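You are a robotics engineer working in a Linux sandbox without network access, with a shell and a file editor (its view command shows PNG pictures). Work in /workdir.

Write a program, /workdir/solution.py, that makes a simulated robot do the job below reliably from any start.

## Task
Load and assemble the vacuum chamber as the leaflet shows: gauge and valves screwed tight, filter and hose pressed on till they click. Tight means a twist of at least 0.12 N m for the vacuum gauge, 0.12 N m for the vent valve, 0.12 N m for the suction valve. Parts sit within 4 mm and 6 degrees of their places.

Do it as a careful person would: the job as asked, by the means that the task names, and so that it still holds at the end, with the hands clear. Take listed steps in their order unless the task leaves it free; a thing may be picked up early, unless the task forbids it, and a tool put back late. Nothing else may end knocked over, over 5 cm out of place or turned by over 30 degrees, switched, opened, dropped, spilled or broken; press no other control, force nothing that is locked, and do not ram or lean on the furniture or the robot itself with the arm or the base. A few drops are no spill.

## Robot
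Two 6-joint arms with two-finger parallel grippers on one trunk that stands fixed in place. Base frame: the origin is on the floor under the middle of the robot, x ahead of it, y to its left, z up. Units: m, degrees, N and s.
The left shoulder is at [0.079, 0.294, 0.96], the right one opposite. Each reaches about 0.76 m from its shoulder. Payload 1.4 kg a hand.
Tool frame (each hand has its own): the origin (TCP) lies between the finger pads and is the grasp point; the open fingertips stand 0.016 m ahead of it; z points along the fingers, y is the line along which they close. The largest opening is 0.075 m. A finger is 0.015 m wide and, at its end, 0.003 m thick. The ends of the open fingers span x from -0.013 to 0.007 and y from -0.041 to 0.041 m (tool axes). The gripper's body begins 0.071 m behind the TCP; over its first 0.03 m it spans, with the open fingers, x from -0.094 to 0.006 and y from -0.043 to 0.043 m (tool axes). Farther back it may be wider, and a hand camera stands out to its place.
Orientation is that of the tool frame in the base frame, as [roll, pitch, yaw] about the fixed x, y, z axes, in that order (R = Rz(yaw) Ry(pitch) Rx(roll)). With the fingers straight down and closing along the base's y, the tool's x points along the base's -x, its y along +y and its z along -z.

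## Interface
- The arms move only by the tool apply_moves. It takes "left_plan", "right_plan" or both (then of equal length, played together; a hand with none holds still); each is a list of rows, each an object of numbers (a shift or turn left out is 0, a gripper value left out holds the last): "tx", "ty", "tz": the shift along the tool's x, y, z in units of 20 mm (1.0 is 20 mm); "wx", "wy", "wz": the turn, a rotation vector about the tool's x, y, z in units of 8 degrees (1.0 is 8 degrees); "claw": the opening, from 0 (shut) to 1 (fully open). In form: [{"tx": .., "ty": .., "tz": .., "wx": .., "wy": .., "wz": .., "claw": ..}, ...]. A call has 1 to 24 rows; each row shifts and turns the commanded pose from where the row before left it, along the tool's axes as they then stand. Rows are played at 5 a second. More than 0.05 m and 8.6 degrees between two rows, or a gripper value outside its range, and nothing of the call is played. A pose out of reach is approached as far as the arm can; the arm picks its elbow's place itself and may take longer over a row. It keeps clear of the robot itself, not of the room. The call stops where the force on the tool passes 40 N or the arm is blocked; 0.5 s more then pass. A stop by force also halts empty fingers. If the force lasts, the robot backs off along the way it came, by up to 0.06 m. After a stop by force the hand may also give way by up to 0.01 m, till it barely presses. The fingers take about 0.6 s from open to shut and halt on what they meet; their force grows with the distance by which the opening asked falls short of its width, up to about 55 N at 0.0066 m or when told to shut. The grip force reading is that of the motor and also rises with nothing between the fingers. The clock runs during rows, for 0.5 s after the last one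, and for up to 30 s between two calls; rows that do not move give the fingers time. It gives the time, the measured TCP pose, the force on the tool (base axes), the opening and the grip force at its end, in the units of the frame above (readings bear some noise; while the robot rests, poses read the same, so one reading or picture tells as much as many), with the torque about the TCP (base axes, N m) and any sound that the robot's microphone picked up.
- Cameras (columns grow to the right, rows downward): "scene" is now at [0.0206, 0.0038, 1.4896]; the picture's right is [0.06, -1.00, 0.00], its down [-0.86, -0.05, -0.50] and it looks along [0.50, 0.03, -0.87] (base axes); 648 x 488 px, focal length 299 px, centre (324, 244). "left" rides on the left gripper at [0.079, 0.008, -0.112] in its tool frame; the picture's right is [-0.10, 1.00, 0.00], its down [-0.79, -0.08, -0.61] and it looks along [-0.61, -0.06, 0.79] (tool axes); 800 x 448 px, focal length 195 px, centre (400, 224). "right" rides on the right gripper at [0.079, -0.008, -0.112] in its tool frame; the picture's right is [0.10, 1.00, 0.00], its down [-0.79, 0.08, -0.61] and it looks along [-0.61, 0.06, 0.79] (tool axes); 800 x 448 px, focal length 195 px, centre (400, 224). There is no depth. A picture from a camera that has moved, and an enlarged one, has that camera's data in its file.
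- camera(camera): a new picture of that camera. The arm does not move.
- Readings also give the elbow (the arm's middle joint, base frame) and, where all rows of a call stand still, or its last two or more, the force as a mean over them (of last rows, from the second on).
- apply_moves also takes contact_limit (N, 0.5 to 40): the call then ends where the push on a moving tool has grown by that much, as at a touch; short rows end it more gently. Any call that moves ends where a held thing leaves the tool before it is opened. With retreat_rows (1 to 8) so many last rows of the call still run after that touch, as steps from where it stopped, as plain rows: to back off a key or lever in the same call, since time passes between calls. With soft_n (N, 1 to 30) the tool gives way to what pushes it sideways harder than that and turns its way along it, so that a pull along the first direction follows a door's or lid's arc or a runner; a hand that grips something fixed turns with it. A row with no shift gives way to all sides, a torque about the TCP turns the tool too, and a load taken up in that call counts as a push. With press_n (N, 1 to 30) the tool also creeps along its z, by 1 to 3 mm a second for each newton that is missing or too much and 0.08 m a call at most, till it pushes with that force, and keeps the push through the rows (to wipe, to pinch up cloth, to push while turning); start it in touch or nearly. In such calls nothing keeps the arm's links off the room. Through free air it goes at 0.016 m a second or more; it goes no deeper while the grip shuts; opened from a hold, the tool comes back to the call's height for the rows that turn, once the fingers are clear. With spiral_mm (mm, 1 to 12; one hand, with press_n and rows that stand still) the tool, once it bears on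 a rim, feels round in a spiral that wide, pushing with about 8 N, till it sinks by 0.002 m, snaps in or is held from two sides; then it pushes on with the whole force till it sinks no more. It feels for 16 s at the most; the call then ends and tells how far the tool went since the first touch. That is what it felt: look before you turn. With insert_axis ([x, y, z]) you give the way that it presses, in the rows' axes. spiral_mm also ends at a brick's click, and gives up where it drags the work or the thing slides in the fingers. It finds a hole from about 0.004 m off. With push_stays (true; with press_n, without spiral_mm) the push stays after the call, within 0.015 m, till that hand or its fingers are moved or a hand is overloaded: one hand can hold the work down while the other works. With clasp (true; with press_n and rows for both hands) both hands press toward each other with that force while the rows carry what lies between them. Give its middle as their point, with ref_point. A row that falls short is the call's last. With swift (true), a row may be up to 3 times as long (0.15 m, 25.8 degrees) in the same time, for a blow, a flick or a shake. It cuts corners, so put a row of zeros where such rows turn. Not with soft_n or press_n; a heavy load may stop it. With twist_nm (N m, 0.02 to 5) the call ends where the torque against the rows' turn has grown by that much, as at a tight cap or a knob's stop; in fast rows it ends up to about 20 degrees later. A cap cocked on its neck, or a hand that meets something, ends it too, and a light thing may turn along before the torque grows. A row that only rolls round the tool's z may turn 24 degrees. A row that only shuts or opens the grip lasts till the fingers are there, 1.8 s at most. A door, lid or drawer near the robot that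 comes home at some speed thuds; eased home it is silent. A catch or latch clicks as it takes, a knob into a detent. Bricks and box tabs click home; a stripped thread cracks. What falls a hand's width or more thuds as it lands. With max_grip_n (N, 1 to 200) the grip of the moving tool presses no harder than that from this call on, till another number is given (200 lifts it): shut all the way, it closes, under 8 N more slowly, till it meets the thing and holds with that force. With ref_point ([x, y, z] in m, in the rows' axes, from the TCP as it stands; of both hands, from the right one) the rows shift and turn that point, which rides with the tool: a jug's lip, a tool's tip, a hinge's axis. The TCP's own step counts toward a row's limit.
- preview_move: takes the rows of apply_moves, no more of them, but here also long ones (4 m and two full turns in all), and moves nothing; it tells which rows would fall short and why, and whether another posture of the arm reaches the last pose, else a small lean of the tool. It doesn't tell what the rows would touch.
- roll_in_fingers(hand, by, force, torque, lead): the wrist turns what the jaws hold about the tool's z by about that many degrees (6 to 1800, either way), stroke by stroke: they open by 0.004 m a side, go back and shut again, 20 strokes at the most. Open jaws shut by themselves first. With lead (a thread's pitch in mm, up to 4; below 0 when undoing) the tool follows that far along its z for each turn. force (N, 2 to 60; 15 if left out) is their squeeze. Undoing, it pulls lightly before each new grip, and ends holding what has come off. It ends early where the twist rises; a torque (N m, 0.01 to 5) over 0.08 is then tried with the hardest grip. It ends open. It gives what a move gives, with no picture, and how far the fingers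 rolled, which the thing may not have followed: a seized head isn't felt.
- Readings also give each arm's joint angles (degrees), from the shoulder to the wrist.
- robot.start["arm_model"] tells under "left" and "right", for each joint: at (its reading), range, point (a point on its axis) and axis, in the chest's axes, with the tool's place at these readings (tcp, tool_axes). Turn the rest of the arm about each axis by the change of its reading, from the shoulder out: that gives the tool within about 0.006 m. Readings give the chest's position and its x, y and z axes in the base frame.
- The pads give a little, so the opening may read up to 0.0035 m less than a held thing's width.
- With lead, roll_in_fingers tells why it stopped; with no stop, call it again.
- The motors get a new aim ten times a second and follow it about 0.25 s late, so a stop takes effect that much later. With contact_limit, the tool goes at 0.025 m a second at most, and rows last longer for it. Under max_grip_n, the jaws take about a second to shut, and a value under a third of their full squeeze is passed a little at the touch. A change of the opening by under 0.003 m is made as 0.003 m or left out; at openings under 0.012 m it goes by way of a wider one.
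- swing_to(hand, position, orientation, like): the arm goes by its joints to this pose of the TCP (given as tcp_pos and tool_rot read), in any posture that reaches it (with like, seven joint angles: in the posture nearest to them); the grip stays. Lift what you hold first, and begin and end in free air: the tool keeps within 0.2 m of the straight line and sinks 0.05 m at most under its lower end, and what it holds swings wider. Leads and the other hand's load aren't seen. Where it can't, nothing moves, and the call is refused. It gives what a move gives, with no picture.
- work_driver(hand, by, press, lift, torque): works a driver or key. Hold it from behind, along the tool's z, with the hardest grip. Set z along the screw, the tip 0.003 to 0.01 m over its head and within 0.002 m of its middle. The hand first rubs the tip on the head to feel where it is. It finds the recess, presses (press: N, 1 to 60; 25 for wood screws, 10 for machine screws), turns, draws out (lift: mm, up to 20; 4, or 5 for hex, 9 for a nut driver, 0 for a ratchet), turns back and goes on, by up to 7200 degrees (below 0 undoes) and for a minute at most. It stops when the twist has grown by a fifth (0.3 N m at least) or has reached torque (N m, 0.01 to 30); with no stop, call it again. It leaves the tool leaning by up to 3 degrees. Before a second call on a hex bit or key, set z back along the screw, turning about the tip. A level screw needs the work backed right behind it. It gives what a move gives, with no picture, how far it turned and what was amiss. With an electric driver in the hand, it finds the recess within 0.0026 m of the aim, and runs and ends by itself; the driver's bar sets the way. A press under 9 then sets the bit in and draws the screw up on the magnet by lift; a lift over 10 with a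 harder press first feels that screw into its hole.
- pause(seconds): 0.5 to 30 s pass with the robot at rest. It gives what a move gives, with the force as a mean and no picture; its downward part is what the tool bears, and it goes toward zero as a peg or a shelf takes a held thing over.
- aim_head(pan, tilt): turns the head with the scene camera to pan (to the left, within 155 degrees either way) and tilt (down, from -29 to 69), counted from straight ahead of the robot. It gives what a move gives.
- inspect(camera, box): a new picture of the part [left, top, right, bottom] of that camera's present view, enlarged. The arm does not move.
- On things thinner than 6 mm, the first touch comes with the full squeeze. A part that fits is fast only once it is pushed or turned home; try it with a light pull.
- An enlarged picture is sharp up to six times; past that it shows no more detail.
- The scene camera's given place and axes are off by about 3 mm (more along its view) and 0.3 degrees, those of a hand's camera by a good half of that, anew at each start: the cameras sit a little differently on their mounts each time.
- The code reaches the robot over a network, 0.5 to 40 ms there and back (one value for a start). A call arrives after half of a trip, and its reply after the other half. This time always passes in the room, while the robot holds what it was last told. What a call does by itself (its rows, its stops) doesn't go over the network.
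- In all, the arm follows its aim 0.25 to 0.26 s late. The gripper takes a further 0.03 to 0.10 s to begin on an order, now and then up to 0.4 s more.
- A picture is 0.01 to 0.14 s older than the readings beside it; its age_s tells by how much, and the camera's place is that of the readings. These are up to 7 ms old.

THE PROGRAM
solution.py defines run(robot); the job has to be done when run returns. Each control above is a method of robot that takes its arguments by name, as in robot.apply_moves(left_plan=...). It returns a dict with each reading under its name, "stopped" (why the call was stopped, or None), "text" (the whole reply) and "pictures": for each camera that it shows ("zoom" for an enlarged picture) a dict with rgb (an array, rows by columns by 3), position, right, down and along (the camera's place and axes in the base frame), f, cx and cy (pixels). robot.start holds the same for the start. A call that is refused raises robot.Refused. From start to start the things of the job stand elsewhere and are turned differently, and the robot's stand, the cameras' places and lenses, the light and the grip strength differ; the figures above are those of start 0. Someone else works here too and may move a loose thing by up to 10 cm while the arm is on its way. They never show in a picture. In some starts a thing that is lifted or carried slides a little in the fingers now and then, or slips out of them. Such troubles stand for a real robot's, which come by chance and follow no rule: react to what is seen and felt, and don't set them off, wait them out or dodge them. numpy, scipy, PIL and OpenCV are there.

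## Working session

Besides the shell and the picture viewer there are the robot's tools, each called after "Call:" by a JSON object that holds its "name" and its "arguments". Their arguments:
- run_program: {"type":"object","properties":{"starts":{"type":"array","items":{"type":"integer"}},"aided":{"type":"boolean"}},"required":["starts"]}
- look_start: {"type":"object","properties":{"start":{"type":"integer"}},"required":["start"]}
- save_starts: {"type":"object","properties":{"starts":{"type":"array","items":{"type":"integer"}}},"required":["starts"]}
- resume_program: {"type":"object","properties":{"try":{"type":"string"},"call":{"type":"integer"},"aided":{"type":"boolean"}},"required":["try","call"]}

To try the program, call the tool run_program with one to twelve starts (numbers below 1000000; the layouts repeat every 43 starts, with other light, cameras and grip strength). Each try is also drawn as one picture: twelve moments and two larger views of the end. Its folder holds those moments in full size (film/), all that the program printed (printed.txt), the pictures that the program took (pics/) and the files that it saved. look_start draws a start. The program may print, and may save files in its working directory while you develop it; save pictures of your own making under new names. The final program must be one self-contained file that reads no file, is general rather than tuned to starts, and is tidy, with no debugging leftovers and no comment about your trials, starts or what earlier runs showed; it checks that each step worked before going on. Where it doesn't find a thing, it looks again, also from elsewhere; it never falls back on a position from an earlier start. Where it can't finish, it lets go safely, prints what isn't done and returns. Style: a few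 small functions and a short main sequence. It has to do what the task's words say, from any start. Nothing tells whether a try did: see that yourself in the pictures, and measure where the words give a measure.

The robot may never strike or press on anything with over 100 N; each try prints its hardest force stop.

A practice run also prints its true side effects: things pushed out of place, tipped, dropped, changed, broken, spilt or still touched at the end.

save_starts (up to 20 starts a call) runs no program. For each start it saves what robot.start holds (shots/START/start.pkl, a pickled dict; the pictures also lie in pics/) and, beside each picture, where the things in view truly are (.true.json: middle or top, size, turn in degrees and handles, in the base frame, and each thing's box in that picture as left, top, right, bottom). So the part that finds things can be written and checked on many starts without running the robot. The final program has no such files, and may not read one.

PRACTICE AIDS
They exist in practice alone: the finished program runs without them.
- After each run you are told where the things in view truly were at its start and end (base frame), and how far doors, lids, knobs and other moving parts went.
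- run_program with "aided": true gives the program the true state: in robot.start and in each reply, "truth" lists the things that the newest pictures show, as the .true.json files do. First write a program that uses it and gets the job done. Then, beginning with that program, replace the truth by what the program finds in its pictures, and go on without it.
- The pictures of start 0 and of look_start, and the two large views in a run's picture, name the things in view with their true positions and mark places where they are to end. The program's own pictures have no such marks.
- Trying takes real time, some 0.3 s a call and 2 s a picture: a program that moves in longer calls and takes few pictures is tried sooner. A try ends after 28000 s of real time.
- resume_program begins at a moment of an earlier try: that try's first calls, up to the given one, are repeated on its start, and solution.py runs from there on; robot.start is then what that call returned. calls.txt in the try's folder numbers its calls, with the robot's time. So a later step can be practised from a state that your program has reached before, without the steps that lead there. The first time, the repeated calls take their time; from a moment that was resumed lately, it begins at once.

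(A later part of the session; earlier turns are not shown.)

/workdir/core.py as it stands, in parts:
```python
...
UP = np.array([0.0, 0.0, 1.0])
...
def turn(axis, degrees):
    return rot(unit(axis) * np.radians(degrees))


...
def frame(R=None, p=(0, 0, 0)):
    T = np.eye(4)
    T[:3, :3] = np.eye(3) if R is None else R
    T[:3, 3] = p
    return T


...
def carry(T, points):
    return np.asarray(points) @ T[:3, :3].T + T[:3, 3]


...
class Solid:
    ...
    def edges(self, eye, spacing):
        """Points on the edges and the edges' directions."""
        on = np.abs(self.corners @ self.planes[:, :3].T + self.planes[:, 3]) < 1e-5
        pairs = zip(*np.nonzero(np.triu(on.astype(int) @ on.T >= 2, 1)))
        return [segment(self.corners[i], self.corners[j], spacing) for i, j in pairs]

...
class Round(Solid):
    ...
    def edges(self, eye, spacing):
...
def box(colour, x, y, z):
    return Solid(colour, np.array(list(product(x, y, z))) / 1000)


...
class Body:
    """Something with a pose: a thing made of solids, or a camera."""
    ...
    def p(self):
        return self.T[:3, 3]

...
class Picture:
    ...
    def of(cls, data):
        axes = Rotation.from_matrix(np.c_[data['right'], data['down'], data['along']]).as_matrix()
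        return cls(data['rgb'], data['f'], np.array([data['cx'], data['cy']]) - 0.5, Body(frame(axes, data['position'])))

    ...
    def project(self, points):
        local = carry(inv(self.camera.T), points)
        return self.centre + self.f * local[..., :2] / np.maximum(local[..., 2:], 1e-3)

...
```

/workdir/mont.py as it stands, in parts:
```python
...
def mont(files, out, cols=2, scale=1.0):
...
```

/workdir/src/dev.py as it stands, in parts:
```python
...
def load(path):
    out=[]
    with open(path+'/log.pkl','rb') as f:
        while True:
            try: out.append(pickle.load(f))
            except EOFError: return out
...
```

Call:
{"name": "run_program", "arguments": {"starts": [0,1], "aided": true}}

```text
start 0: the program ran to its end; ended at 7 s after 19 calls; force stops 0; side effects: none; picture: runs/024_start0/film.png
truly, at the start (base frame, m): chamber pot middle [0.442, 0.027, 0.782], turned -92.0 degrees; cup carrier middle [0.348, 0.217, 0.774], turned 102.0 degrees; silicone cup middle [0.383, 0.438, 0.769], turned 147.0 degrees; silicone cup middle [0.309, -0.06, 0.769], turned 124.0 degrees; rim gasket middle [0.567, 0.249, 0.747], turned -91.0 degrees; chamber lid middle [0.377, -0.215, 0.76], turned 85.0 degrees; vacuum gauge middle [0.621, 0.072, 0.764], turned -149.0 degrees; vent valve middle [0.636, -0.146, 0.75], turned -26.0 degrees; suction valve middle [0.614, -0.382, 0.756], turned -19.0 degrees; air filter middle [0.519, -0.394, 0.749], turned 116.0 degrees; hose coupler middle [0.433, 0.371, 0.757], turned 164.0 degrees; vacuum hose middle [0.551, 0.272, 0.758]; fittings holder middle [0.564, -0.257, 0.752], turned -92.0 degrees
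truly, at the end (base frame, m): chamber pot middle [0.442, 0.027, 0.782], turned -92.0 degrees; cup carrier middle [0.348, 0.217, 0.774], turned 102.0 degrees; silicone cup middle [0.383, 0.438, 0.769], turned 147.0 degrees; silicone cup middle [0.309, -0.06, 0.769], turned 124.0 degrees; rim gasket middle [0.567, 0.249, 0.747], turned -91.0 degrees; chamber lid middle [0.377, -0.215, 0.76], turned 85.0 degrees; vacuum gauge middle [0.621, 0.072, 0.764], turned -149.0 degrees; vent valve middle [0.636, -0.146, 0.75], turned -26.0 degrees; suction valve middle [0.614, -0.382, 0.756], turned -19.0 degrees; air filter middle [0.519, -0.394, 0.749], turned 116.0 degrees; hose coupler middle [0.433, 0.371, 0.757], turned 164.0 degrees; glue bottle middle [0.0, -0.92, 0.987], turned -80.0 degrees
[((488, 648, 3), 1792.5, 1620.0, 817.0), ((488, 648, 3), 1792.5, -324.0, 817.0), ((488, 648, 3), 1792.5, 972.0, 331.0)]

start 1: the program ran to its end; ended at 8 s after 19 calls; force stops 0; side effects: none; picture: runs/024_start1/film.png
truly, at the start (base frame, m): chamber pot middle [0.495, 0.024, 0.782], turned -91.0 degrees; cup carrier middle [0.332, 0.242, 0.774], turned -110.0 degrees; silicone cup middle [0.306, 0.07, 0.769], turned -153.0 degrees; silicone cup middle [0.322, -0.042, 0.769], turned 91.0 degrees; rim gasket middle [0.555, 0.265, 0.747], turned -75.0 degrees; chamber lid middle [0.43, -0.188, 0.76], turned -95.0 degrees; vacuum gauge middle [0.52, -0.328, 0.76], turned -149.0 degrees; vent valve middle [0.621, -0.335, 0.756], turned 18.0 degrees; suction valve middle [0.637, -0.189, 0.755], turned 2.0 degrees; air filter middle [0.449, -0.352, 0.749], turned 134.0 degrees; hose coupler middle [0.366, 0.395, 0.751], turned 114.0 degrees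; fittings holder middle [0.582, -0.224, 0.752], turned -94.0 degrees; vacuum hose middle [0.615, 0.344, 0.753]
truly, at the end (base frame, m): chamber pot middle [0.495, 0.024, 0.782], turned -91.0 degrees; cup carrier middle [0.332, 0.242, 0.774], turned -110.0 degrees; silicone cup middle [0.306, 0.07, 0.769], turned -153.0 degrees; silicone cup middle [0.322, -0.042, 0.769], turned 91.0 degrees; rim gasket middle [0.555, 0.265, 0.747], turned -75.0 degrees; chamber lid middle [0.43, -0.188, 0.76], turned -95.0 degrees; vacuum gauge middle [0.52, -0.328, 0.76], turned -149.0 degrees; vent valve middle [0.621, -0.335, 0.756], turned 18.0 degrees; suction valve middle [0.637, -0.189, 0.755], turned 2.0 degrees; air filter middle [0.449, -0.352, 0.749], turned 134.0 degrees; hose coupler middle [0.366, 0.395, 0.751], turned 114.0 degrees; glue bottle middle [0.0, -0.92, 0.987], turned -80.0 degrees
[((488, 648, 3), 2019.3, 1620.0, 817.0), ((488, 648, 3), 2019.3, -324.0, 817.0), ((488, 648, 3), 2019.3, 972.0, 331.0)]
```

```bash
cd /workdir; ls runs | tail -2; cat runs/$(ls runs|tail -1)/printed.txt
```

```text
024_start0
024_start1
[((488, 648, 3), 2019.3, 1620.0, 817.0), ((488, 648, 3), 2019.3, -324.0, 817.0), ((488, 648, 3), 2019.3, 972.0, 331.0)]
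```

Call:
{"name": "run_program", "arguments": {"starts": [2,3,5,6,7,9,10,11,12,15,16,18], "aided": true}}

```text
start 2: the program ran to its end; ended at 8 s after 19 calls; force stops 0; side effects: none; picture: runs/025_start2/film.png
truly, at the start (base frame, m): chamber pot middle [0.364, -0.063, 0.782], turned -89.0 degrees; cup carrier middle [0.284, 0.14, 0.774], turned 97.0 degrees; silicone cup middle [0.205, -0.038, 0.769], turned -68.0 degrees; silicone cup middle [0.322, -0.205, 0.769], turned -72.0 degrees; rim gasket middle [0.479, 0.156, 0.747], turned -91.0 degrees; chamber lid middle [0.292, -0.354, 0.76], turned -10.0 degrees; vacuum gauge middle [0.593, -0.16, 0.764], turned -107.0 degrees; vent valve middle [0.435, -0.481, 0.75], turned -102.0 degrees; suction valve middle [0.514, -0.07, 0.75], turned 99.0 degrees; air filter middle [0.543, -0.409, 0.749], turned 104.0 degrees; hose coupler middle [0.346, 0.3, 0.757], turned 101.0 degrees; fittings holder middle [0.466, -0.325, 0.752], turned -95.0 degrees; leaflet middle [0.72, -0.203, 0.873], turned -84.0 degrees; vacuum hose middle [0.549, 0.285, 0.753]
truly, at the end (base frame, m): chamber pot middle [0.364, -0.063, 0.782], turned -89.0 degrees; cup carrier middle [0.284, 0.14, 0.774], turned 97.0 degrees; silicone cup middle [0.205, -0.038, 0.769], turned -68.0 degrees; silicone cup middle [0.322, -0.205, 0.769], turned -72.0 degrees; rim gasket middle [0.479, 0.156, 0.747], turned -91.0 degrees; chamber lid middle [0.292, -0.354, 0.76], turned -10.0 degrees; vacuum gauge middle [0.593, -0.16, 0.764], turned -107.0 degrees; vent valve middle [0.435, -0.481, 0.75], turned -102.0 degrees; suction valve middle [0.514, -0.07, 0.75], turned 99.0 degrees; air filter middle [0.543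, -0.409, 0.749], turned 104.0 degrees; hose coupler middle [0.346, 0.3, 0.757], turned 101.0 degrees; fittings holder middle [0.466, -0.325, 0.752], turned -95.0 degrees
[((488, 648, 3), 1457.6, 1620.0, 817.0), ((488, 648, 3), 1457.6, -324.0, 817.0), ((488, 648, 3), 1457.6, 972.0, 331.0)]

start 3: the program ran to its end; ended at 8 s after 19 calls; force stops 0; side effects: none; picture: runs/025_start3/film.png
truly, at the start (base frame, m): chamber pot middle [0.383, 0.016, 0.782], turned -92.0 degrees; cup carrier middle [0.26, 0.235, 0.774], turned -15.0 degrees; silicone cup middle [0.238, 0.059, 0.769], turned -172.0 degrees; silicone cup middle [0.359, -0.111, 0.769], turned -172.0 degrees; rim gasket middle [0.46, 0.265, 0.747], turned -87.0 degrees; chamber lid middle [0.32, -0.299, 0.76], turned 87.0 degrees; vacuum gauge middle [0.484, -0.169, 0.78], turned -14.0 degrees; vent valve middle [0.527, 0.02, 0.75], turned -77.0 degrees; suction valve middle [0.466, -0.366, 0.767], turned -45.0 degrees; air filter middle [0.523, -0.083, 0.749], turned -164.0 degrees; hose coupler middle [0.366, 0.448, 0.751], turned -30.0 degrees; fittings holder middle [0.46, -0.237, 0.752], turned -89.0 degrees; vacuum hose middle [0.465, 0.344, 0.754]; leaflet middle [0.704, -0.171, 0.873], turned -80.0 degrees
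truly, at the end (base frame, m): chamber pot middle [0.383, 0.016, 0.782], turned -92.0 degrees; cup carrier middle [0.26, 0.235, 0.774], turned -15.0 degrees; silicone cup middle [0.238, 0.059, 0.769], turned -172.0 degrees; silicone cup middle [0.359, -0.111, 0.769], turned -172.0 degrees; rim gasket middle [0.46, 0.265, 0.747], turned -87.0 degrees; chamber lid middle [0.32, -0.299, 0.76], turned 87.0 degrees; vacuum gauge middle [0.484, -0.169, 0.78], turned -14.0 degrees; vent valve middle [0.527, 0.02, 0.75], turned -77.0 degrees; suction valve middle [0.466, -0.366, 0.767], turned -45.0 degrees; air filter middle [0.523, -0.083, 0.749], turned -164.0 degrees; hose coupler middle [0.366, 0.448, 0.751], turned -30.0 degrees; vacuum hose middle [0.465, 0.344, 0.754]
[((488, 648, 3), 1817.7, 1620.0, 817.0), ((488, 648, 3), 1817.7, -324.0, 817.0), ((488, 648, 3), 1817.7, 972.0, 331.0)]

start 5: the program ran to its end; ended at 9 s after 19 calls; force stops 0; side effects: none; picture: runs/025_start5/film.png
truly, at the start (base frame, m): chamber pot middle [0.413, -0.075, 0.782], turned 93.0 degrees; cup carrier middle [0.246, 0.13, 0.774], turned -150.0 degrees; silicone cup middle [0.273, -0.019, 0.769], turned -93.0 degrees; silicone cup middle [0.224, -0.127, 0.769], turned -31.0 degrees; rim gasket middle [0.481, 0.174, 0.747], turned -81.0 degrees; chamber lid middle [0.308, -0.396, 0.76], turned -25.0 degrees; vacuum gauge middle [0.496, -0.225, 0.78], turned -114.0 degrees; vent valve middle [0.524, -0.321, 0.75], turned -24.0 degrees; suction valve middle [0.308, -0.241, 0.75], turned -168.0 degrees; air filter middle [0.551, -0.265, 0.749], turned 116.0 degrees; hose coupler middle [0.557, 0.004, 0.751], turned -97.0 degrees; fittings holder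 middle [0.47, -0.325, 0.752], turned -90.0 degrees; leaflet middle [0.708, -0.269, 0.873], turned -97.0 degrees; vacuum hose middle [0.598, 0.183, 0.756]
truly, at the end (base frame, m): chamber pot middle [0.413, -0.075, 0.782], turned 93.0 degrees; cup carrier middle [0.246, 0.13, 0.774], turned -150.0 degrees; silicone cup middle [0.273, -0.019, 0.769], turned -93.0 degrees; silicone cup middle [0.224, -0.127, 0.769], turned -31.0 degrees; rim gasket middle [0.481, 0.174, 0.747], turned -81.0 degrees; chamber lid middle [0.308, -0.396, 0.76], turned -25.0 degrees; vacuum gauge middle [0.496, -0.225, 0.78], turned -114.0 degrees; vent valve middle [0.524, -0.321, 0.75], turned -24.0 degrees; suction valve middle [0.308, -0.241, 0.75], turned -168.0 degrees; air filter middle [0.551, -0.265, 0.749], turned 116.0 degrees; hose coupler middle [0.557, 0.004, 0.751], turned -97.0 degrees
[((488, 648, 3), 1841.8, 1620.0, 817.0), ((488, 648, 3), 1841.8, -324.0, 817.0), ((488, 648, 3), 1841.8, 972.0, 331.0)]

start 6: the program ran to its end; ended at 8 s after 19 calls; force stops 0; side effects: none; picture: runs/025_start6/film.png
truly, at the start (base frame, m): chamber pot middle [0.389, -0.08, 0.782], turned -95.0 degrees; cup carrier middle [0.261, 0.107, 0.774], turned 85.0 degrees; silicone cup middle [0.218, -0.062, 0.769], turned -106.0 degrees; silicone cup middle [0.27, -0.214, 0.769], turned -112.0 degrees; rim gasket middle [0.454, 0.129, 0.747], turned -90.0 degrees; chamber lid middle [0.278, -0.405, 0.76], turned -41.0 degrees; vacuum gauge middle [0.521, -0.061, 0.764], turned -76.0 degrees; vent valve middle [0.525, -0.47, 0.75], turned -24.0 degrees; suction valve middle [0.54, -0.376, 0.75], turned 151.0 degrees; air filter middle [0.404, -0.4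, 0.749], turned 37.0 degrees; hose coupler middle [0.2, 0.349, 0.751], turned -121.0 degrees; vacuum hose middle [0.379, 0.203, 0.757]; fittings holder middle [0.478, -0.342, 0.752], turned -92.0 degrees; vacuum pump middle [0.646, 0.153, 0.809], turned -94.0 degrees; leaflet middle [0.717, -0.214, 0.873], turned -92.0 degrees
truly, at the end (base frame, m): chamber pot middle [0.389, -0.08, 0.782], turned -95.0 degrees; cup carrier middle [0.261, 0.107, 0.774], turned 85.0 degrees; silicone cup middle [0.218, -0.062, 0.769], turned -106.0 degrees; silicone cup middle [0.27, -0.214, 0.769], turned -112.0 degrees; rim gasket middle [0.454, 0.129, 0.747], turned -90.0 degrees; chamber lid middle [0.278, -0.405, 0.76], turned -41.0 degrees; vacuum gauge middle [0.521, -0.061, 0.764], turned -76.0 degrees; vent valve middle [0.525, -0.47, 0.75], turned -24.0 degrees; suction valve middle [0.54, -0.376, 0.75], turned 151.0 degrees; air filter middle [0.404, -0.4, 0.749], turned 37.0 degrees; hose coupler middle [0.2, 0.349, 0.751], turned -121.0 degrees; fittings holder middle [0.478, -0.342, 0.752], turned -92.0 degrees
[((488, 648, 3), 1959.6, 1620.0, 817.0), ((488, 648, 3), 1959.6, -324.0, 817.0), ((488, 648, 3), 1959.6, 972.0, 331.0)]

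start 7: the program ran to its end; ended at 6 s after 19 calls; force stops 0; side effects: none; picture: runs/025_start7/film.png
truly, at the start (base frame, m): chamber pot middle [0.411, 0.134, 0.782], turned -90.0 degrees; cup carrier middle [0.33, 0.34, 0.774], turned -99.0 degrees; silicone cup middle [0.274, 0.156, 0.769], turned 84.0 degrees; silicone cup middle [0.272, 0.022, 0.769], turned -94.0 degrees; rim gasket middle [0.525, 0.323, 0.747], turned -89.0 degrees; chamber lid middle [0.312, -0.136, 0.76], turned 114.0 degrees; vacuum gauge middle [0.565, 0.209, 0.76], turned 69.0 degrees; vent valve middle [0.618, -0.173, 0.75], turned -6.0 degrees; suction valve middle [0.45, -0.297, 0.75], turned 80.0 degrees; air filter middle [0.522, -0.191, 0.757], turned -170.0 degrees; hose coupler middle [0.3, 0.461, 0.751], turned 32.0 degrees; vacuum hose middle [0.462, 0.372, 0.758]
truly, at the end (base frame, m): chamber pot middle [0.411, 0.134, 0.782], turned -90.0 degrees; cup carrier middle [0.33, 0.34, 0.774], turned -99.0 degrees; silicone cup middle [0.274, 0.156, 0.769], turned 84.0 degrees; silicone cup middle [0.272, 0.022, 0.769], turned -94.0 degrees; rim gasket middle [0.525, 0.323, 0.747], turned -89.0 degrees; chamber lid middle [0.312, -0.136, 0.76], turned 114.0 degrees; vacuum gauge middle [0.565, 0.209, 0.76], turned 69.0 degrees; vent valve middle [0.618, -0.173, 0.75], turned -6.0 degrees; suction valve middle [0.45, -0.297, 0.75], turned 80.0 degrees; air filter middle [0.522, -0.191, 0.757], turned -170.0 degrees; hose coupler middle [0.3, 0.461, 0.751], turned 32.0 degrees; glue bottle middle [-0.05, -0.82, 0.987], turned -80.0 degrees; vacuum hose middle [0.462, 0.372, 0.758]
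[((488, 648, 3), 2000.5, 1620.0, 817.0), ((488, 648, 3), 2000.5, -324.0, 817.0), ((488, 648, 3), 2000.5, 972.0, 331.0)]

start 9: the program ran to its end; ended at 7 s after 19 calls; force stops 0; side effects: none; picture: runs/025_start9/film.png
truly, at the start (base frame, m): chamber pot middle [0.449, 0.041, 0.782], turned 86.0 degrees; cup carrier middle [0.31, 0.232, 0.774], turned -82.0 degrees; silicone cup middle [0.27, 0.058, 0.769], turned -74.0 degrees; silicone cup middle [0.297, -0.043, 0.769], turned 158.0 degrees; rim gasket middle [0.506, 0.255, 0.747], turned -88.0 degrees; chamber lid middle [0.293, -0.225, 0.76], turned -133.0 degrees; vacuum gauge middle [0.516, -0.347, 0.764], turned -177.0 degrees; vent valve middle [0.584, -0.124, 0.75], turned -30.0 degrees; suction valve middle [0.475, -0.198, 0.75], turned -115.0 degrees; air filter middle [0.457, -0.403, 0.749], turned 112.0 degrees; hose coupler middle [0.283, 0.384, 0.751], turned 40.0 degrees; vacuum hose middle [0.496, 0.292, 0.764]; fittings holder middle [0.545, -0.227, 0.752], turned -80.0 degrees
truly, at the end (base frame, m): chamber pot middle [0.449, 0.041, 0.782], turned 86.0 degrees; cup carrier middle [0.31, 0.232, 0.774], turned -82.0 degrees; silicone cup middle [0.27, 0.058, 0.769], turned -74.0 degrees; silicone cup middle [0.297, -0.043, 0.769], turned 158.0 degrees; rim gasket middle [0.506, 0.255, 0.747], turned -88.0 degrees; chamber lid middle [0.293, -0.225, 0.76], turned -133.0 degrees; vacuum gauge middle [0.516, -0.347, 0.764], turned -177.0 degrees; vent valve middle [0.584, -0.124, 0.75], turned -30.0 degrees; suction valve middle [0.475, -0.198, 0.75], turned -115.0 degrees; air filter middle [0.457, -0.403, 0.749], turned 112.0 degrees; hose coupler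 middle [0.283, 0.384, 0.751], turned 40.0 degrees; glue bottle middle [-0.05, -0.92, 0.987], turned -80.0 degrees
[((488, 648, 3), 1776.9, 1620.0, 817.0), ((488, 648, 3), 1776.9, -324.0, 817.0), ((488, 648, 3), 1776.9, 972.0, 331.0)]

start 10: the program ran to its end; ended at 8 s after 19 calls; force stops 0; side effects: none; picture: runs/025_start10/film.png
truly, at the start (base frame, m): chamber pot middle [0.359, -0.091, 0.782], turned -92.0 degrees; cup carrier middle [0.234, 0.114, 0.774], turned -122.0 degrees; silicone cup middle [0.212, -0.047, 0.769], turned -68.0 degrees; silicone cup middle [0.223, -0.136, 0.769], turned -105.0 degrees; rim gasket middle [0.468, 0.121, 0.747], turned -87.0 degrees; chamber lid middle [0.268, -0.304, 0.76], turned -70.0 degrees; vacuum gauge middle [0.496, -0.073, 0.764], turned -14.0 degrees; vent valve middle [0.508, -0.239, 0.753], turned 2.0 degrees; suction valve middle [0.53, -0.264, 0.75], turned -34.0 degrees; air filter middle [0.532, -0.441, 0.749], turned 18.0 degrees; hose coupler middle [0.257, 0.352, 0.751], turned 173.0 degrees; vacuum hose middle [0.462, 0.227, 0.759]; fittings holder middle [0.47, -0.343, 0.752], turned -85.0 degrees; vacuum pump middle [0.662, 0.164, 0.809], turned -91.0 degrees; leaflet middle [0.705, -0.188, 0.873], turned -88.0 degrees
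truly, at the end (base frame, m): chamber pot middle [0.359, -0.091, 0.782], turned -92.0 degrees; cup carrier middle [0.234, 0.114, 0.774], turned -122.0 degrees; silicone cup middle [0.212, -0.047, 0.769], turned -68.0 degrees; silicone cup middle [0.223, -0.136, 0.769], turned -105.0 degrees; rim gasket middle [0.468, 0.121, 0.747], turned -87.0 degrees; chamber lid middle [0.268, -0.304, 0.76], turned -70.0 degrees; vacuum gauge middle [0.496, -0.073, 0.764], turned -14.0 degrees; vent valve middle [0.508, -0.239, 0.753], turned 2.0 degrees; suction valve middle [0.53, -0.264, 0.75], turned -34.0 degrees; air filter middle [0.532, -0.441, 0.749], turned 18.0 degrees; hose coupler middle [0.257, 0.352, 0.751], turned 173.0 degrees; fittings holder middle [0.47, -0.343, 0.752], turned -85.0 degrees
[((488, 648, 3), 1523.0, 1620.0, 817.0), ((488, 648, 3), 1523.0, -324.0, 817.0), ((488, 648, 3), 1523.0, 972.0, 331.0)]

start 11: the program ran to its end; ended at 7 s after 19 calls; force stops 0; side effects: none; picture: runs/025_start11/film.png
truly, at the start (base frame, m): chamber pot middle [0.445, 0.068, 0.782], turned -87.0 degrees; cup carrier middle [0.323, 0.301, 0.774], turned -94.0 degrees; silicone cup middle [0.313, 0.146, 0.769], turned 56.0 degrees; silicone cup middle [0.272, -0.001, 0.769], turned -115.0 degrees; rim gasket middle [0.517, 0.303, 0.747], turned -84.0 degrees; chamber lid middle [0.362, -0.166, 0.76], turned -89.0 degrees; vacuum gauge middle [0.59, -0.118, 0.764], turned 87.0 degrees; vent valve middle [0.569, -0.255, 0.752], turned -14.0 degrees; suction valve middle [0.5, -0.14, 0.768], turned 121.0 degrees; air filter middle [0.386, -0.295, 0.749], turned 66.0 degrees; hose coupler middle [0.242, 0.428, 0.751], turned -171.0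 degrees; vacuum hose middle [0.502, 0.362, 0.76]; fittings holder middle [0.52, -0.175, 0.752], turned -90.0 degrees; vacuum pump middle [0.692, 0.304, 0.809], turned -87.0 degrees
truly, at the end (base frame, m): chamber pot middle [0.445, 0.068, 0.782], turned -87.0 degrees; cup carrier middle [0.323, 0.301, 0.774], turned -94.0 degrees; silicone cup middle [0.313, 0.146, 0.769], turned 56.0 degrees; silicone cup middle [0.272, -0.001, 0.769], turned -115.0 degrees; rim gasket middle [0.517, 0.303, 0.747], turned -84.0 degrees; chamber lid middle [0.362, -0.166, 0.76], turned -89.0 degrees; vacuum gauge middle [0.59, -0.118, 0.764], turned 87.0 degrees; vent valve middle [0.569, -0.255, 0.752], turned -14.0 degrees; suction valve middle [0.5, -0.14, 0.768], turned 121.0 degrees; air filter middle [0.386, -0.295, 0.749], turned 66.0 degrees; hose coupler middle [0.242, 0.428, 0.751], turned -171.0 degrees; glue bottle middle [-0.05, -0.87, 0.987], turned -80.0 degrees; vacuum hose middle [0.502, 0.362, 0.76]
[((488, 648, 3), 1914.2, 1620.0, 817.0), ((488, 648, 3), 1914.2, -324.0, 817.0), ((488, 648, 3), 1914.2, 972.0, 331.0)]

start 12: the program ran to its end; ended at 6 s after 19 calls; force stops 0; side effects: none; picture: runs/025_start12/film.png
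truly, at the start (base frame, m): chamber pot middle [0.452, 0.119, 0.782], turned -95.0 degrees; cup carrier middle [0.372, 0.365, 0.774], turned -86.0 degrees; silicone cup middle [0.264, 0.233, 0.769], turned -144.0 degrees; silicone cup middle [0.301, 0.015, 0.769], turned 162.0 degrees; rim gasket middle [0.59, 0.376, 0.747], turned -88.0 degrees; chamber lid middle [0.39, -0.126, 0.76], turned -90.0 degrees; vacuum gauge middle [0.602, 0.126, 0.764], turned -43.0 degrees; vent valve middle [0.451, -0.271, 0.75], turned -139.0 degrees; suction valve middle [0.536, -0.309, 0.752], turned -102.0 degrees; air filter middle [0.591, -0.249, 0.749], turned -106.0 degrees; hose coupler middle [0.433, 0.612, 0.751], turned -166.0 degrees; vacuum hose middle [0.525, 0.447, 0.756]; fittings holder middle [0.535, -0.149, 0.752], turned -89.0 degrees
truly, at the end (base frame, m): chamber pot middle [0.452, 0.119, 0.782], turned -95.0 degrees; cup carrier middle [0.372, 0.365, 0.774], turned -86.0 degrees; silicone cup middle [0.264, 0.233, 0.769], turned -144.0 degrees; silicone cup middle [0.301, 0.015, 0.769], turned 162.0 degrees; rim gasket middle [0.59, 0.376, 0.747], turned -88.0 degrees; chamber lid middle [0.39, -0.126, 0.76], turned -90.0 degrees; vacuum gauge middle [0.602, 0.126, 0.764], turned -43.0 degrees; vent valve middle [0.451, -0.271, 0.75], turned -139.0 degrees; suction valve middle [0.536, -0.309, 0.752], turned -102.0 degrees; air filter middle [0.591, -0.249, 0.749], turned -106.0 degrees; hose coupler middle [0.433, 0.612, 0.751], turned -166.0 degrees; twine middle [0.2, -0.84, 0.935], turned -90.0 degrees; glue bottle middle [0.0, -0.82, 0.987], turned -80.0 degrees; vacuum hose middle [0.525, 0.447, 0.756]; pot lid middle [0.0, -0.96, 0.959],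 turned -90.0 degrees; bead pot middle [0.0, -0.96, 0.931], turned -90.0 degrees
[((488, 648, 3), 1625.4, 1620.0, 817.0), ((488, 648, 3), 1625.4, -324.0, 817.0), ((488, 648, 3), 1625.4, 972.0, 331.0)]

start 15: the program ran to its end; ended at 8 s after 19 calls; force stops 0; side effects: none; picture: runs/025_start15/film.png
truly, at the start (base frame, m): chamber pot middle [0.343, -0.065, 0.782], turned -91.0 degrees; cup carrier middle [0.254, 0.107, 0.774], turned -90.0 degrees; silicone cup middle [0.529, -0.078, 0.769], turned 21.0 degrees; silicone cup middle [0.212, -0.016, 0.769], turned -11.0 degrees; rim gasket middle [0.471, 0.125, 0.747], turned -94.0 degrees; chamber lid middle [0.27, -0.302, 0.76], turned -87.0 degrees; vacuum gauge middle [0.369, -0.343, 0.772], turned -61.0 degrees; vent valve middle [0.532, -0.464, 0.75], turned -71.0 degrees; suction valve middle [0.48, -0.282, 0.766], turned 174.0 degrees; air filter middle [0.53, -0.365, 0.749], turned 132.0 degrees; hose coupler middle [0.353, 0.419, 0.751], turned 61.0 degrees; fittings holder middle [0.461, -0.335, 0.752], turned -86.0 degrees; vacuum hose middle [0.537, 0.271, 0.753]; leaflet middle [0.72, -0.238, 0.873], turned -85.0 degrees
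truly, at the end (base frame, m): chamber pot middle [0.343, -0.065, 0.782], turned -91.0 degrees; cup carrier middle [0.254, 0.107, 0.774], turned -90.0 degrees; silicone cup middle [0.529, -0.078, 0.769], turned 21.0 degrees; silicone cup middle [0.212, -0.016, 0.769], turned -11.0 degrees; rim gasket middle [0.471, 0.125, 0.747], turned -94.0 degrees; chamber lid middle [0.27, -0.302, 0.76], turned -87.0 degrees; vacuum gauge middle [0.369, -0.343, 0.772], turned -61.0 degrees; vent valve middle [0.532, -0.464, 0.75], turned -71.0 degrees; suction valve middle [0.48, -0.282, 0.766], turned 174.0 degrees; air filter middle [0.53, -0.365, 0.749], turned 132.0 degrees; hose coupler middle [0.353, 0.419, 0.751], turned 61.0 degrees; fittings holder middle [0.461, -0.335, 0.752], turned -86.0 degrees
[((488, 648, 3), 1925.1, 1620.0, 817.0), ((488, 648, 3), 1925.1, -324.0, 817.0), ((488, 648, 3), 1925.1, 972.0, 331.0)]

start 16: the program ran to its end; ended at 8 s after 19 calls; force stops 0; side effects: none; picture: runs/025_start16/film.png
truly, at the start (base frame, m): chamber pot middle [0.381, -0.004, 0.782], turned -93.0 degrees; cup carrier middle [0.289, 0.184, 0.774], turned 3.0 degrees; silicone cup middle [0.221, 0.04, 0.769], turned -52.0 degrees; silicone cup middle [0.218, -0.106, 0.769], turned -98.0 degrees; rim gasket middle [0.47, 0.19, 0.747], turned -90.0 degrees; chamber lid middle [0.293, -0.26, 0.76], turned 13.0 degrees; vacuum gauge middle [0.385, -0.428, 0.764], turned -8.0 degrees; vent valve middle [0.497, -0.417, 0.766], turned -161.0 degrees; suction valve middle [0.509, -0.221, 0.764], turned -21.0 degrees; air filter middle [0.535, -0.128, 0.749], turned -161.0 degrees; hose coupler middle [0.337, 0.371, 0.753], turned 84.0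 degrees; fittings holder middle [0.474, -0.295, 0.752], turned -87.0 degrees; vacuum hose middle [0.578, 0.277, 0.753]; vacuum pump middle [0.673, 0.123, 0.809], turned -98.0 degrees; leaflet middle [0.673, -0.222, 0.873], turned -92.0 degrees
truly, at the end (base frame, m): chamber pot middle [0.381, -0.004, 0.782], turned -93.0 degrees; cup carrier middle [0.289, 0.184, 0.774], turned 3.0 degrees; silicone cup middle [0.221, 0.04, 0.769], turned -52.0 degrees; silicone cup middle [0.218, -0.106, 0.769], turned -98.0 degrees; rim gasket middle [0.47, 0.19, 0.747], turned -90.0 degrees; chamber lid middle [0.293, -0.26, 0.76], turned 13.0 degrees; vacuum gauge middle [0.385, -0.428, 0.764], turned -8.0 degrees; vent valve middle [0.497, -0.417, 0.766], turned -161.0 degrees; suction valve middle [0.509, -0.221, 0.764], turned -21.0 degrees; air filter middle [0.535, -0.128, 0.749], turned -161.0 degrees; hose coupler middle [0.337, 0.371, 0.753], turned 84.0 degrees
[((488, 648, 3), 1710.0, 1620.0, 817.0), ((488, 648, 3), 1710.0, -324.0, 817.0), ((488, 648, 3), 1710.0, 972.0, 331.0)]

start 18: the program ran to its end; ended at 6 s after 19 calls; force stops 0; side effects: none; picture: runs/025_start18/film.png
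truly, at the start (base frame, m): chamber pot middle [0.474, 0.038, 0.782], turned -89.0 degrees; cup carrier middle [0.378, 0.228, 0.774], turned 9.0 degrees; silicone cup middle [0.299, 0.083, 0.769], turned 17.0 degrees; silicone cup middle [0.335, -0.083, 0.769], turned 40.0 degrees; rim gasket middle [0.581, 0.241, 0.747], turned -88.0 degrees; chamber lid middle [0.36, -0.271, 0.76], turned 55.0 degrees; vacuum gauge middle [0.444, -0.209, 0.759], turned 102.0 degrees; vent valve middle [0.608, -0.04, 0.75], turned -39.0 degrees; suction valve middle [0.426, -0.103, 0.75], turned -171.0 degrees; air filter middle [0.651, -0.293, 0.749], turned -71.0 degrees; hose coupler middle [0.297, 0.415, 0.751], turned -179.0 degrees; vacuum hose middle [0.559, 0.329, 0.759]; vacuum pump middle [0.737, 0.25, 0.809], turned -89.0 degrees; fittings holder middle [0.578, -0.216, 0.752], turned -91.0 degrees
truly, at the end (base frame, m): chamber pot middle [0.474, 0.038, 0.782], turned -89.0 degrees; cup carrier middle [0.378, 0.228, 0.774], turned 9.0 degrees; silicone cup middle [0.299, 0.083, 0.769], turned 17.0 degrees; silicone cup middle [0.335, -0.083, 0.769], turned 40.0 degrees; rim gasket middle [0.581, 0.241, 0.747], turned -88.0 degrees; chamber lid middle [0.36, -0.271, 0.76], turned 55.0 degrees; vacuum gauge middle [0.444, -0.209, 0.759], turned 102.0 degrees; vent valve middle [0.608, -0.04, 0.75], turned -39.0 degrees; suction valve middle [0.426, -0.103, 0.75], turned -171.0 degrees; air filter middle [0.651, -0.293, 0.749], turned -71.0 degrees; hose coupler middle [0.297, 0.415, 0.751], turned -179.0 degrees; twine middle [0.2, -0.94, 0.935], turned -90.0 degrees; glue bottle middle [0.0, -0.92, 0.987], turned -80.0 degrees
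[((488, 648, 3), 1829.8, 1620.0, 817.0), ((488, 648, 3), 1829.8, -324.0, 817.0), ((488, 648, 3), 1829.8, 972.0, 331.0)]
```

```bash
cd /workdir; cat > scans.py <<'E'
import sys,pickle,glob,json; sys.path.insert(0,'/workdir/src')
import numpy as np,cv2
def scan(n):
    f=sorted(glob.glob('/workdir/runs/*_start%d/scan.pkl'%n))[-1]; wide,tiles,truth,_,arms=pickle.load(open(f,'rb'))
    rgb=np.vstack([np.hstack([t['rgb'][:486] for t in tiles[k:k+5]]) for k in (0,5,10)])
    return wide,dict(tiles[0],rgb=rgb),truth,arms
ALL=sorted({int(f.split('start')[1].split('/')[0]) for f in glob.glob('/workdir/runs/*/scan.pkl')})
E
python - <<'E'
from scans import *; from mont import mont
print(ALL)
ims=[]
for n in (6,7,9,10,11,12,18,0):
    im=scan(n)[1]['rgb'][:,:,::-1]; im=cv2.resize(im[:1250,200:1900],None,fx=0.28,fy=0.28,interpolation=cv2.INTER_AREA); im=cv2.convertScaleAbs(im,alpha=min(2.5,90/np.median(im))); cv2.putText(im,str(n),(5,25),0,0.8,(0,255,255),2); ims.append(im)
mont(ims,'v/a.jpg',4,1)
E
```

```text
[0, 1, 2, 3, 5, 6, 7, 9, 10, 11, 12, 15, 16, 18]
```

View /workdir/v/a.jpg

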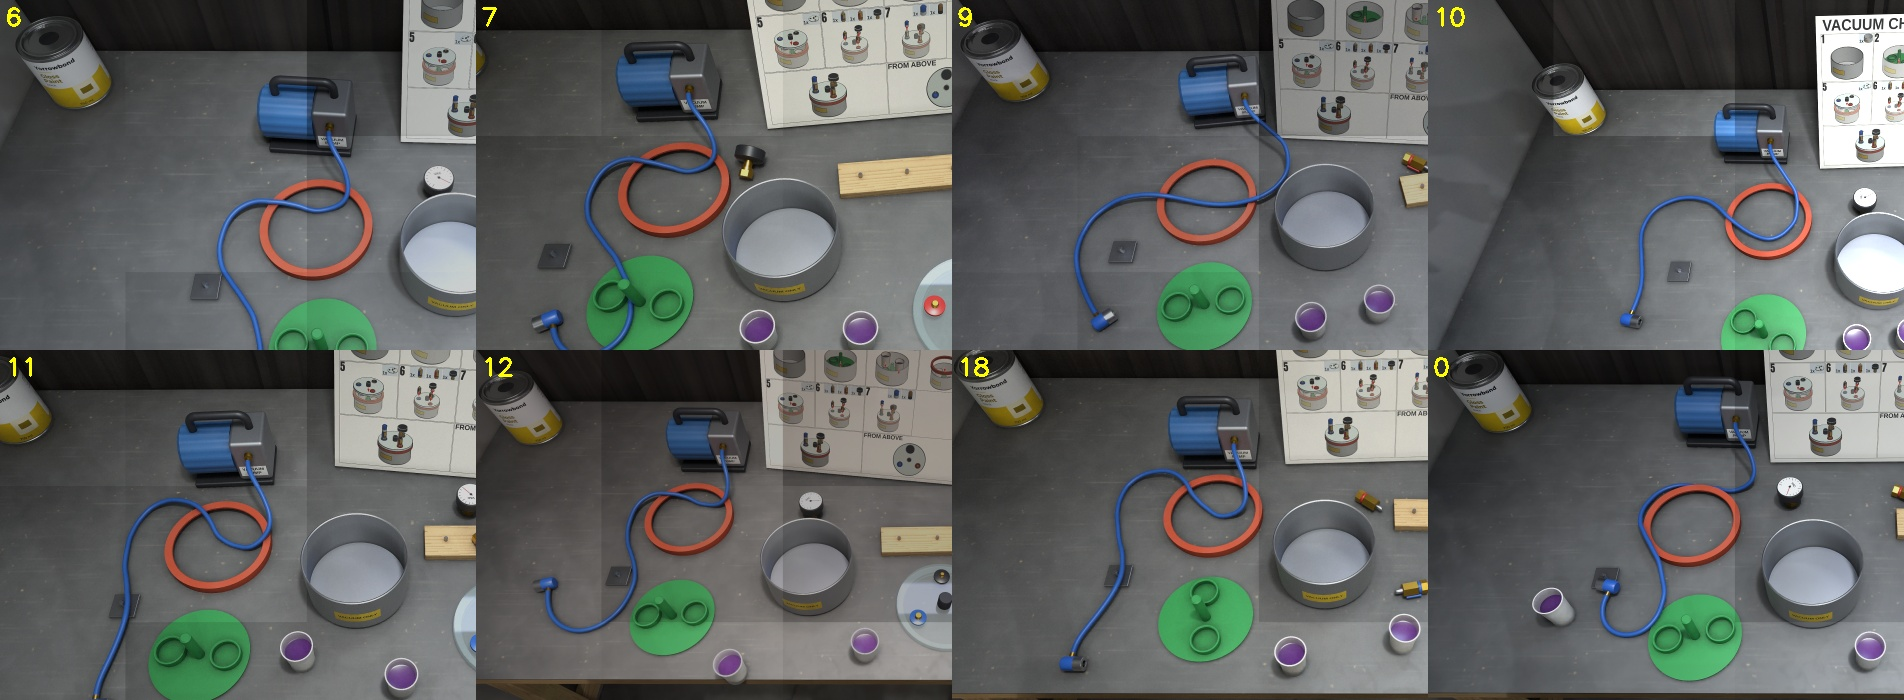

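```bash
cd /workdir; python - <<'E'
from scans import *; from mont import mont
seen=set()
for n in ALL:
    for t in scan(n)[2]:
        if t['name'] in('leaflet','vacuum pump') or t['name'] not in seen and t['name'] not in ('chamber pot','cup carrier','silicone cup','rim gasket','chamber lid','vacuum gauge','vent valve','suction valve','air filter','hose coupler','fittings holder','vacuum hose'):
            if (t['name'],tuple(t.get('size',()))) not in seen: print(n,{k:v for k,v in t.items() if k!='box'})
            seen|={t['name'],(t['name'],tuple(t.get('size',())))}
from core import *
ims=[]
for n in (11,6):
    w,m,T,_=scan(n); p=Picture.of(m); t=[t for t in T if t['name']=='vacuum pump'][0]; c=np.array(t['centre']); F=frame(turn(UP,t['yaw']),[c[0],c[1],0.74])
    im=np.ascontiguousarray(m['rgb'][:,:,::-1]); s=np.array(t['size'])*1000
    b=Body(F,[box('black',(-s[0]/2,s[0]/2),(-s[1]/2,s[1]/2),(0,s[2]))])
    for e in b.solids[0].edges(None,0.004):
        for u in p.project(carry(F,e[:,:3])): cv2.circle(im,(int(u[0]),int(u[1])),1,(0,255,255),-1)
    for z,col in ((0,(0,0,255)),(0.075,(0,255,0))):
      for x in range(-80,81,20):
        for y in range(-60,61,20):
            u=p.project(carry(F,[x/1000,y/1000,z])); cv2.circle(im,(int(u[0]),int(u[1])),3 if x==y==0 else 1,col,-1)
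    u=p.project(c).astype(int); ims.append(cv2.convertScaleAbs(im[max(0,u[1]-220):u[1]+220,u[0]-280:u[0]+280],alpha=1.4))
mont(ims,'v/a.jpg',2,1.2)
E
```

```text
Traceback (most recent call last):
  File "<stdin>", line 11, in <module>
IndexError: list index out of range
```

View /workdir/v/a.jpg

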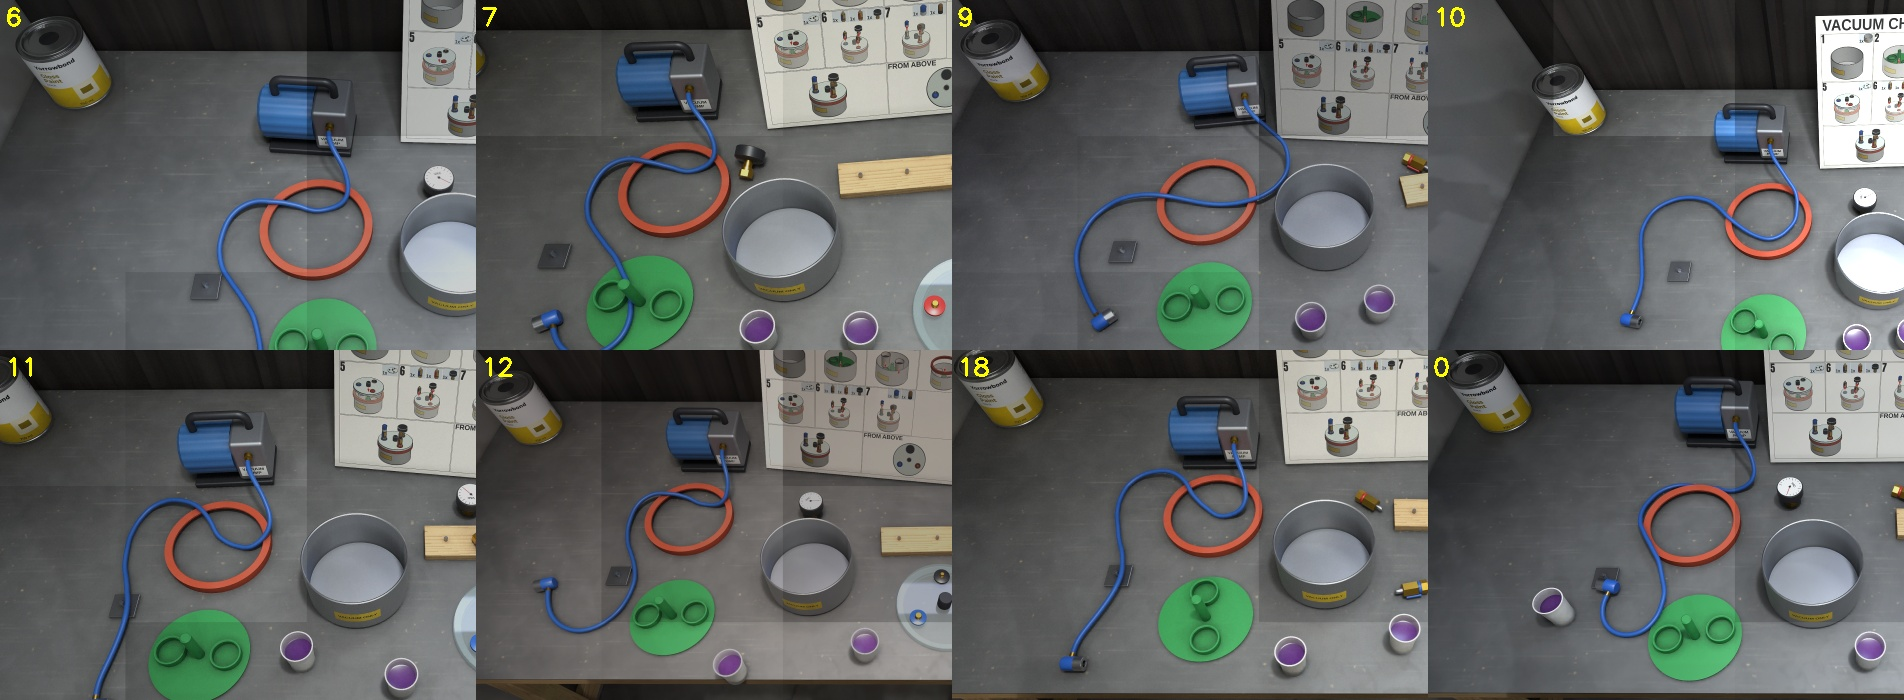

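```bash
cd /workdir; rm v/a.jpg; cat >> scans.py <<'E'
def truths(n):
    out={}
    for f in sorted(glob.glob('/workdir/shots/%d/pics/*.true.json'%n)):
        for t in json.load(open(f))['things']: out[(t['name'],tuple(t['centre']))]=t
    return list(out.values())
E
python - <<'E'
from scans import *; from mont import mont
print([t for t in truths(16) if t['name'] in('leaflet','vacuum pump')])
from core import *
ims=[]
for n in (11,6):
    w,m,_,_=scan(n); T=truths(n); p=Picture.of(m); t=[t for t in T if t['name']=='vacuum pump'][0]; c=np.array(t['centre']); F=frame(turn(UP,t['yaw']),[c[0],c[1],0.74])
    im=np.ascontiguousarray(m['rgb'][:,:,::-1]); s=np.array(t['size'])*1000
    b=Body(F,[box('black',(-s[0]/2,s[0]/2),(-s[1]/2,s[1]/2),(0,s[2]))])
    for e in b.solids[0].edges(None,0.004):
        for u in p.project(carry(F,e[:,:3])): cv2.circle(im,(int(u[0]),int(u[1])),1,(0,255,255),-1)
    u=p.project(c).astype(int); ims.append(cv2.convertScaleAbs(im[max(0,u[1]-200):u[1]+200,u[0]-240:u[0]+240],alpha=1.4))
mont(ims,'v/a.jpg',2,1.2)
E
```

```text
[{'name': 'vacuum pump', 'centre': [0.673, 0.123, 0.809], 'size': [0.148, 0.09, 0.137], 'yaw': -98.0, 'tilt': 0, 'foot_top_z': [0.74, 0.877], 'box': [252, 154, 286, 195]}, {'name': 'leaflet', 'centre': [0.673, -0.222, 0.873], 'size': [0.42, 0.193, 0.265], 'yaw': -92.0, 'tilt': 0, 'foot_top_z': [0.74, 1.005], 'box': [296, 90, 450, 201]}]
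```

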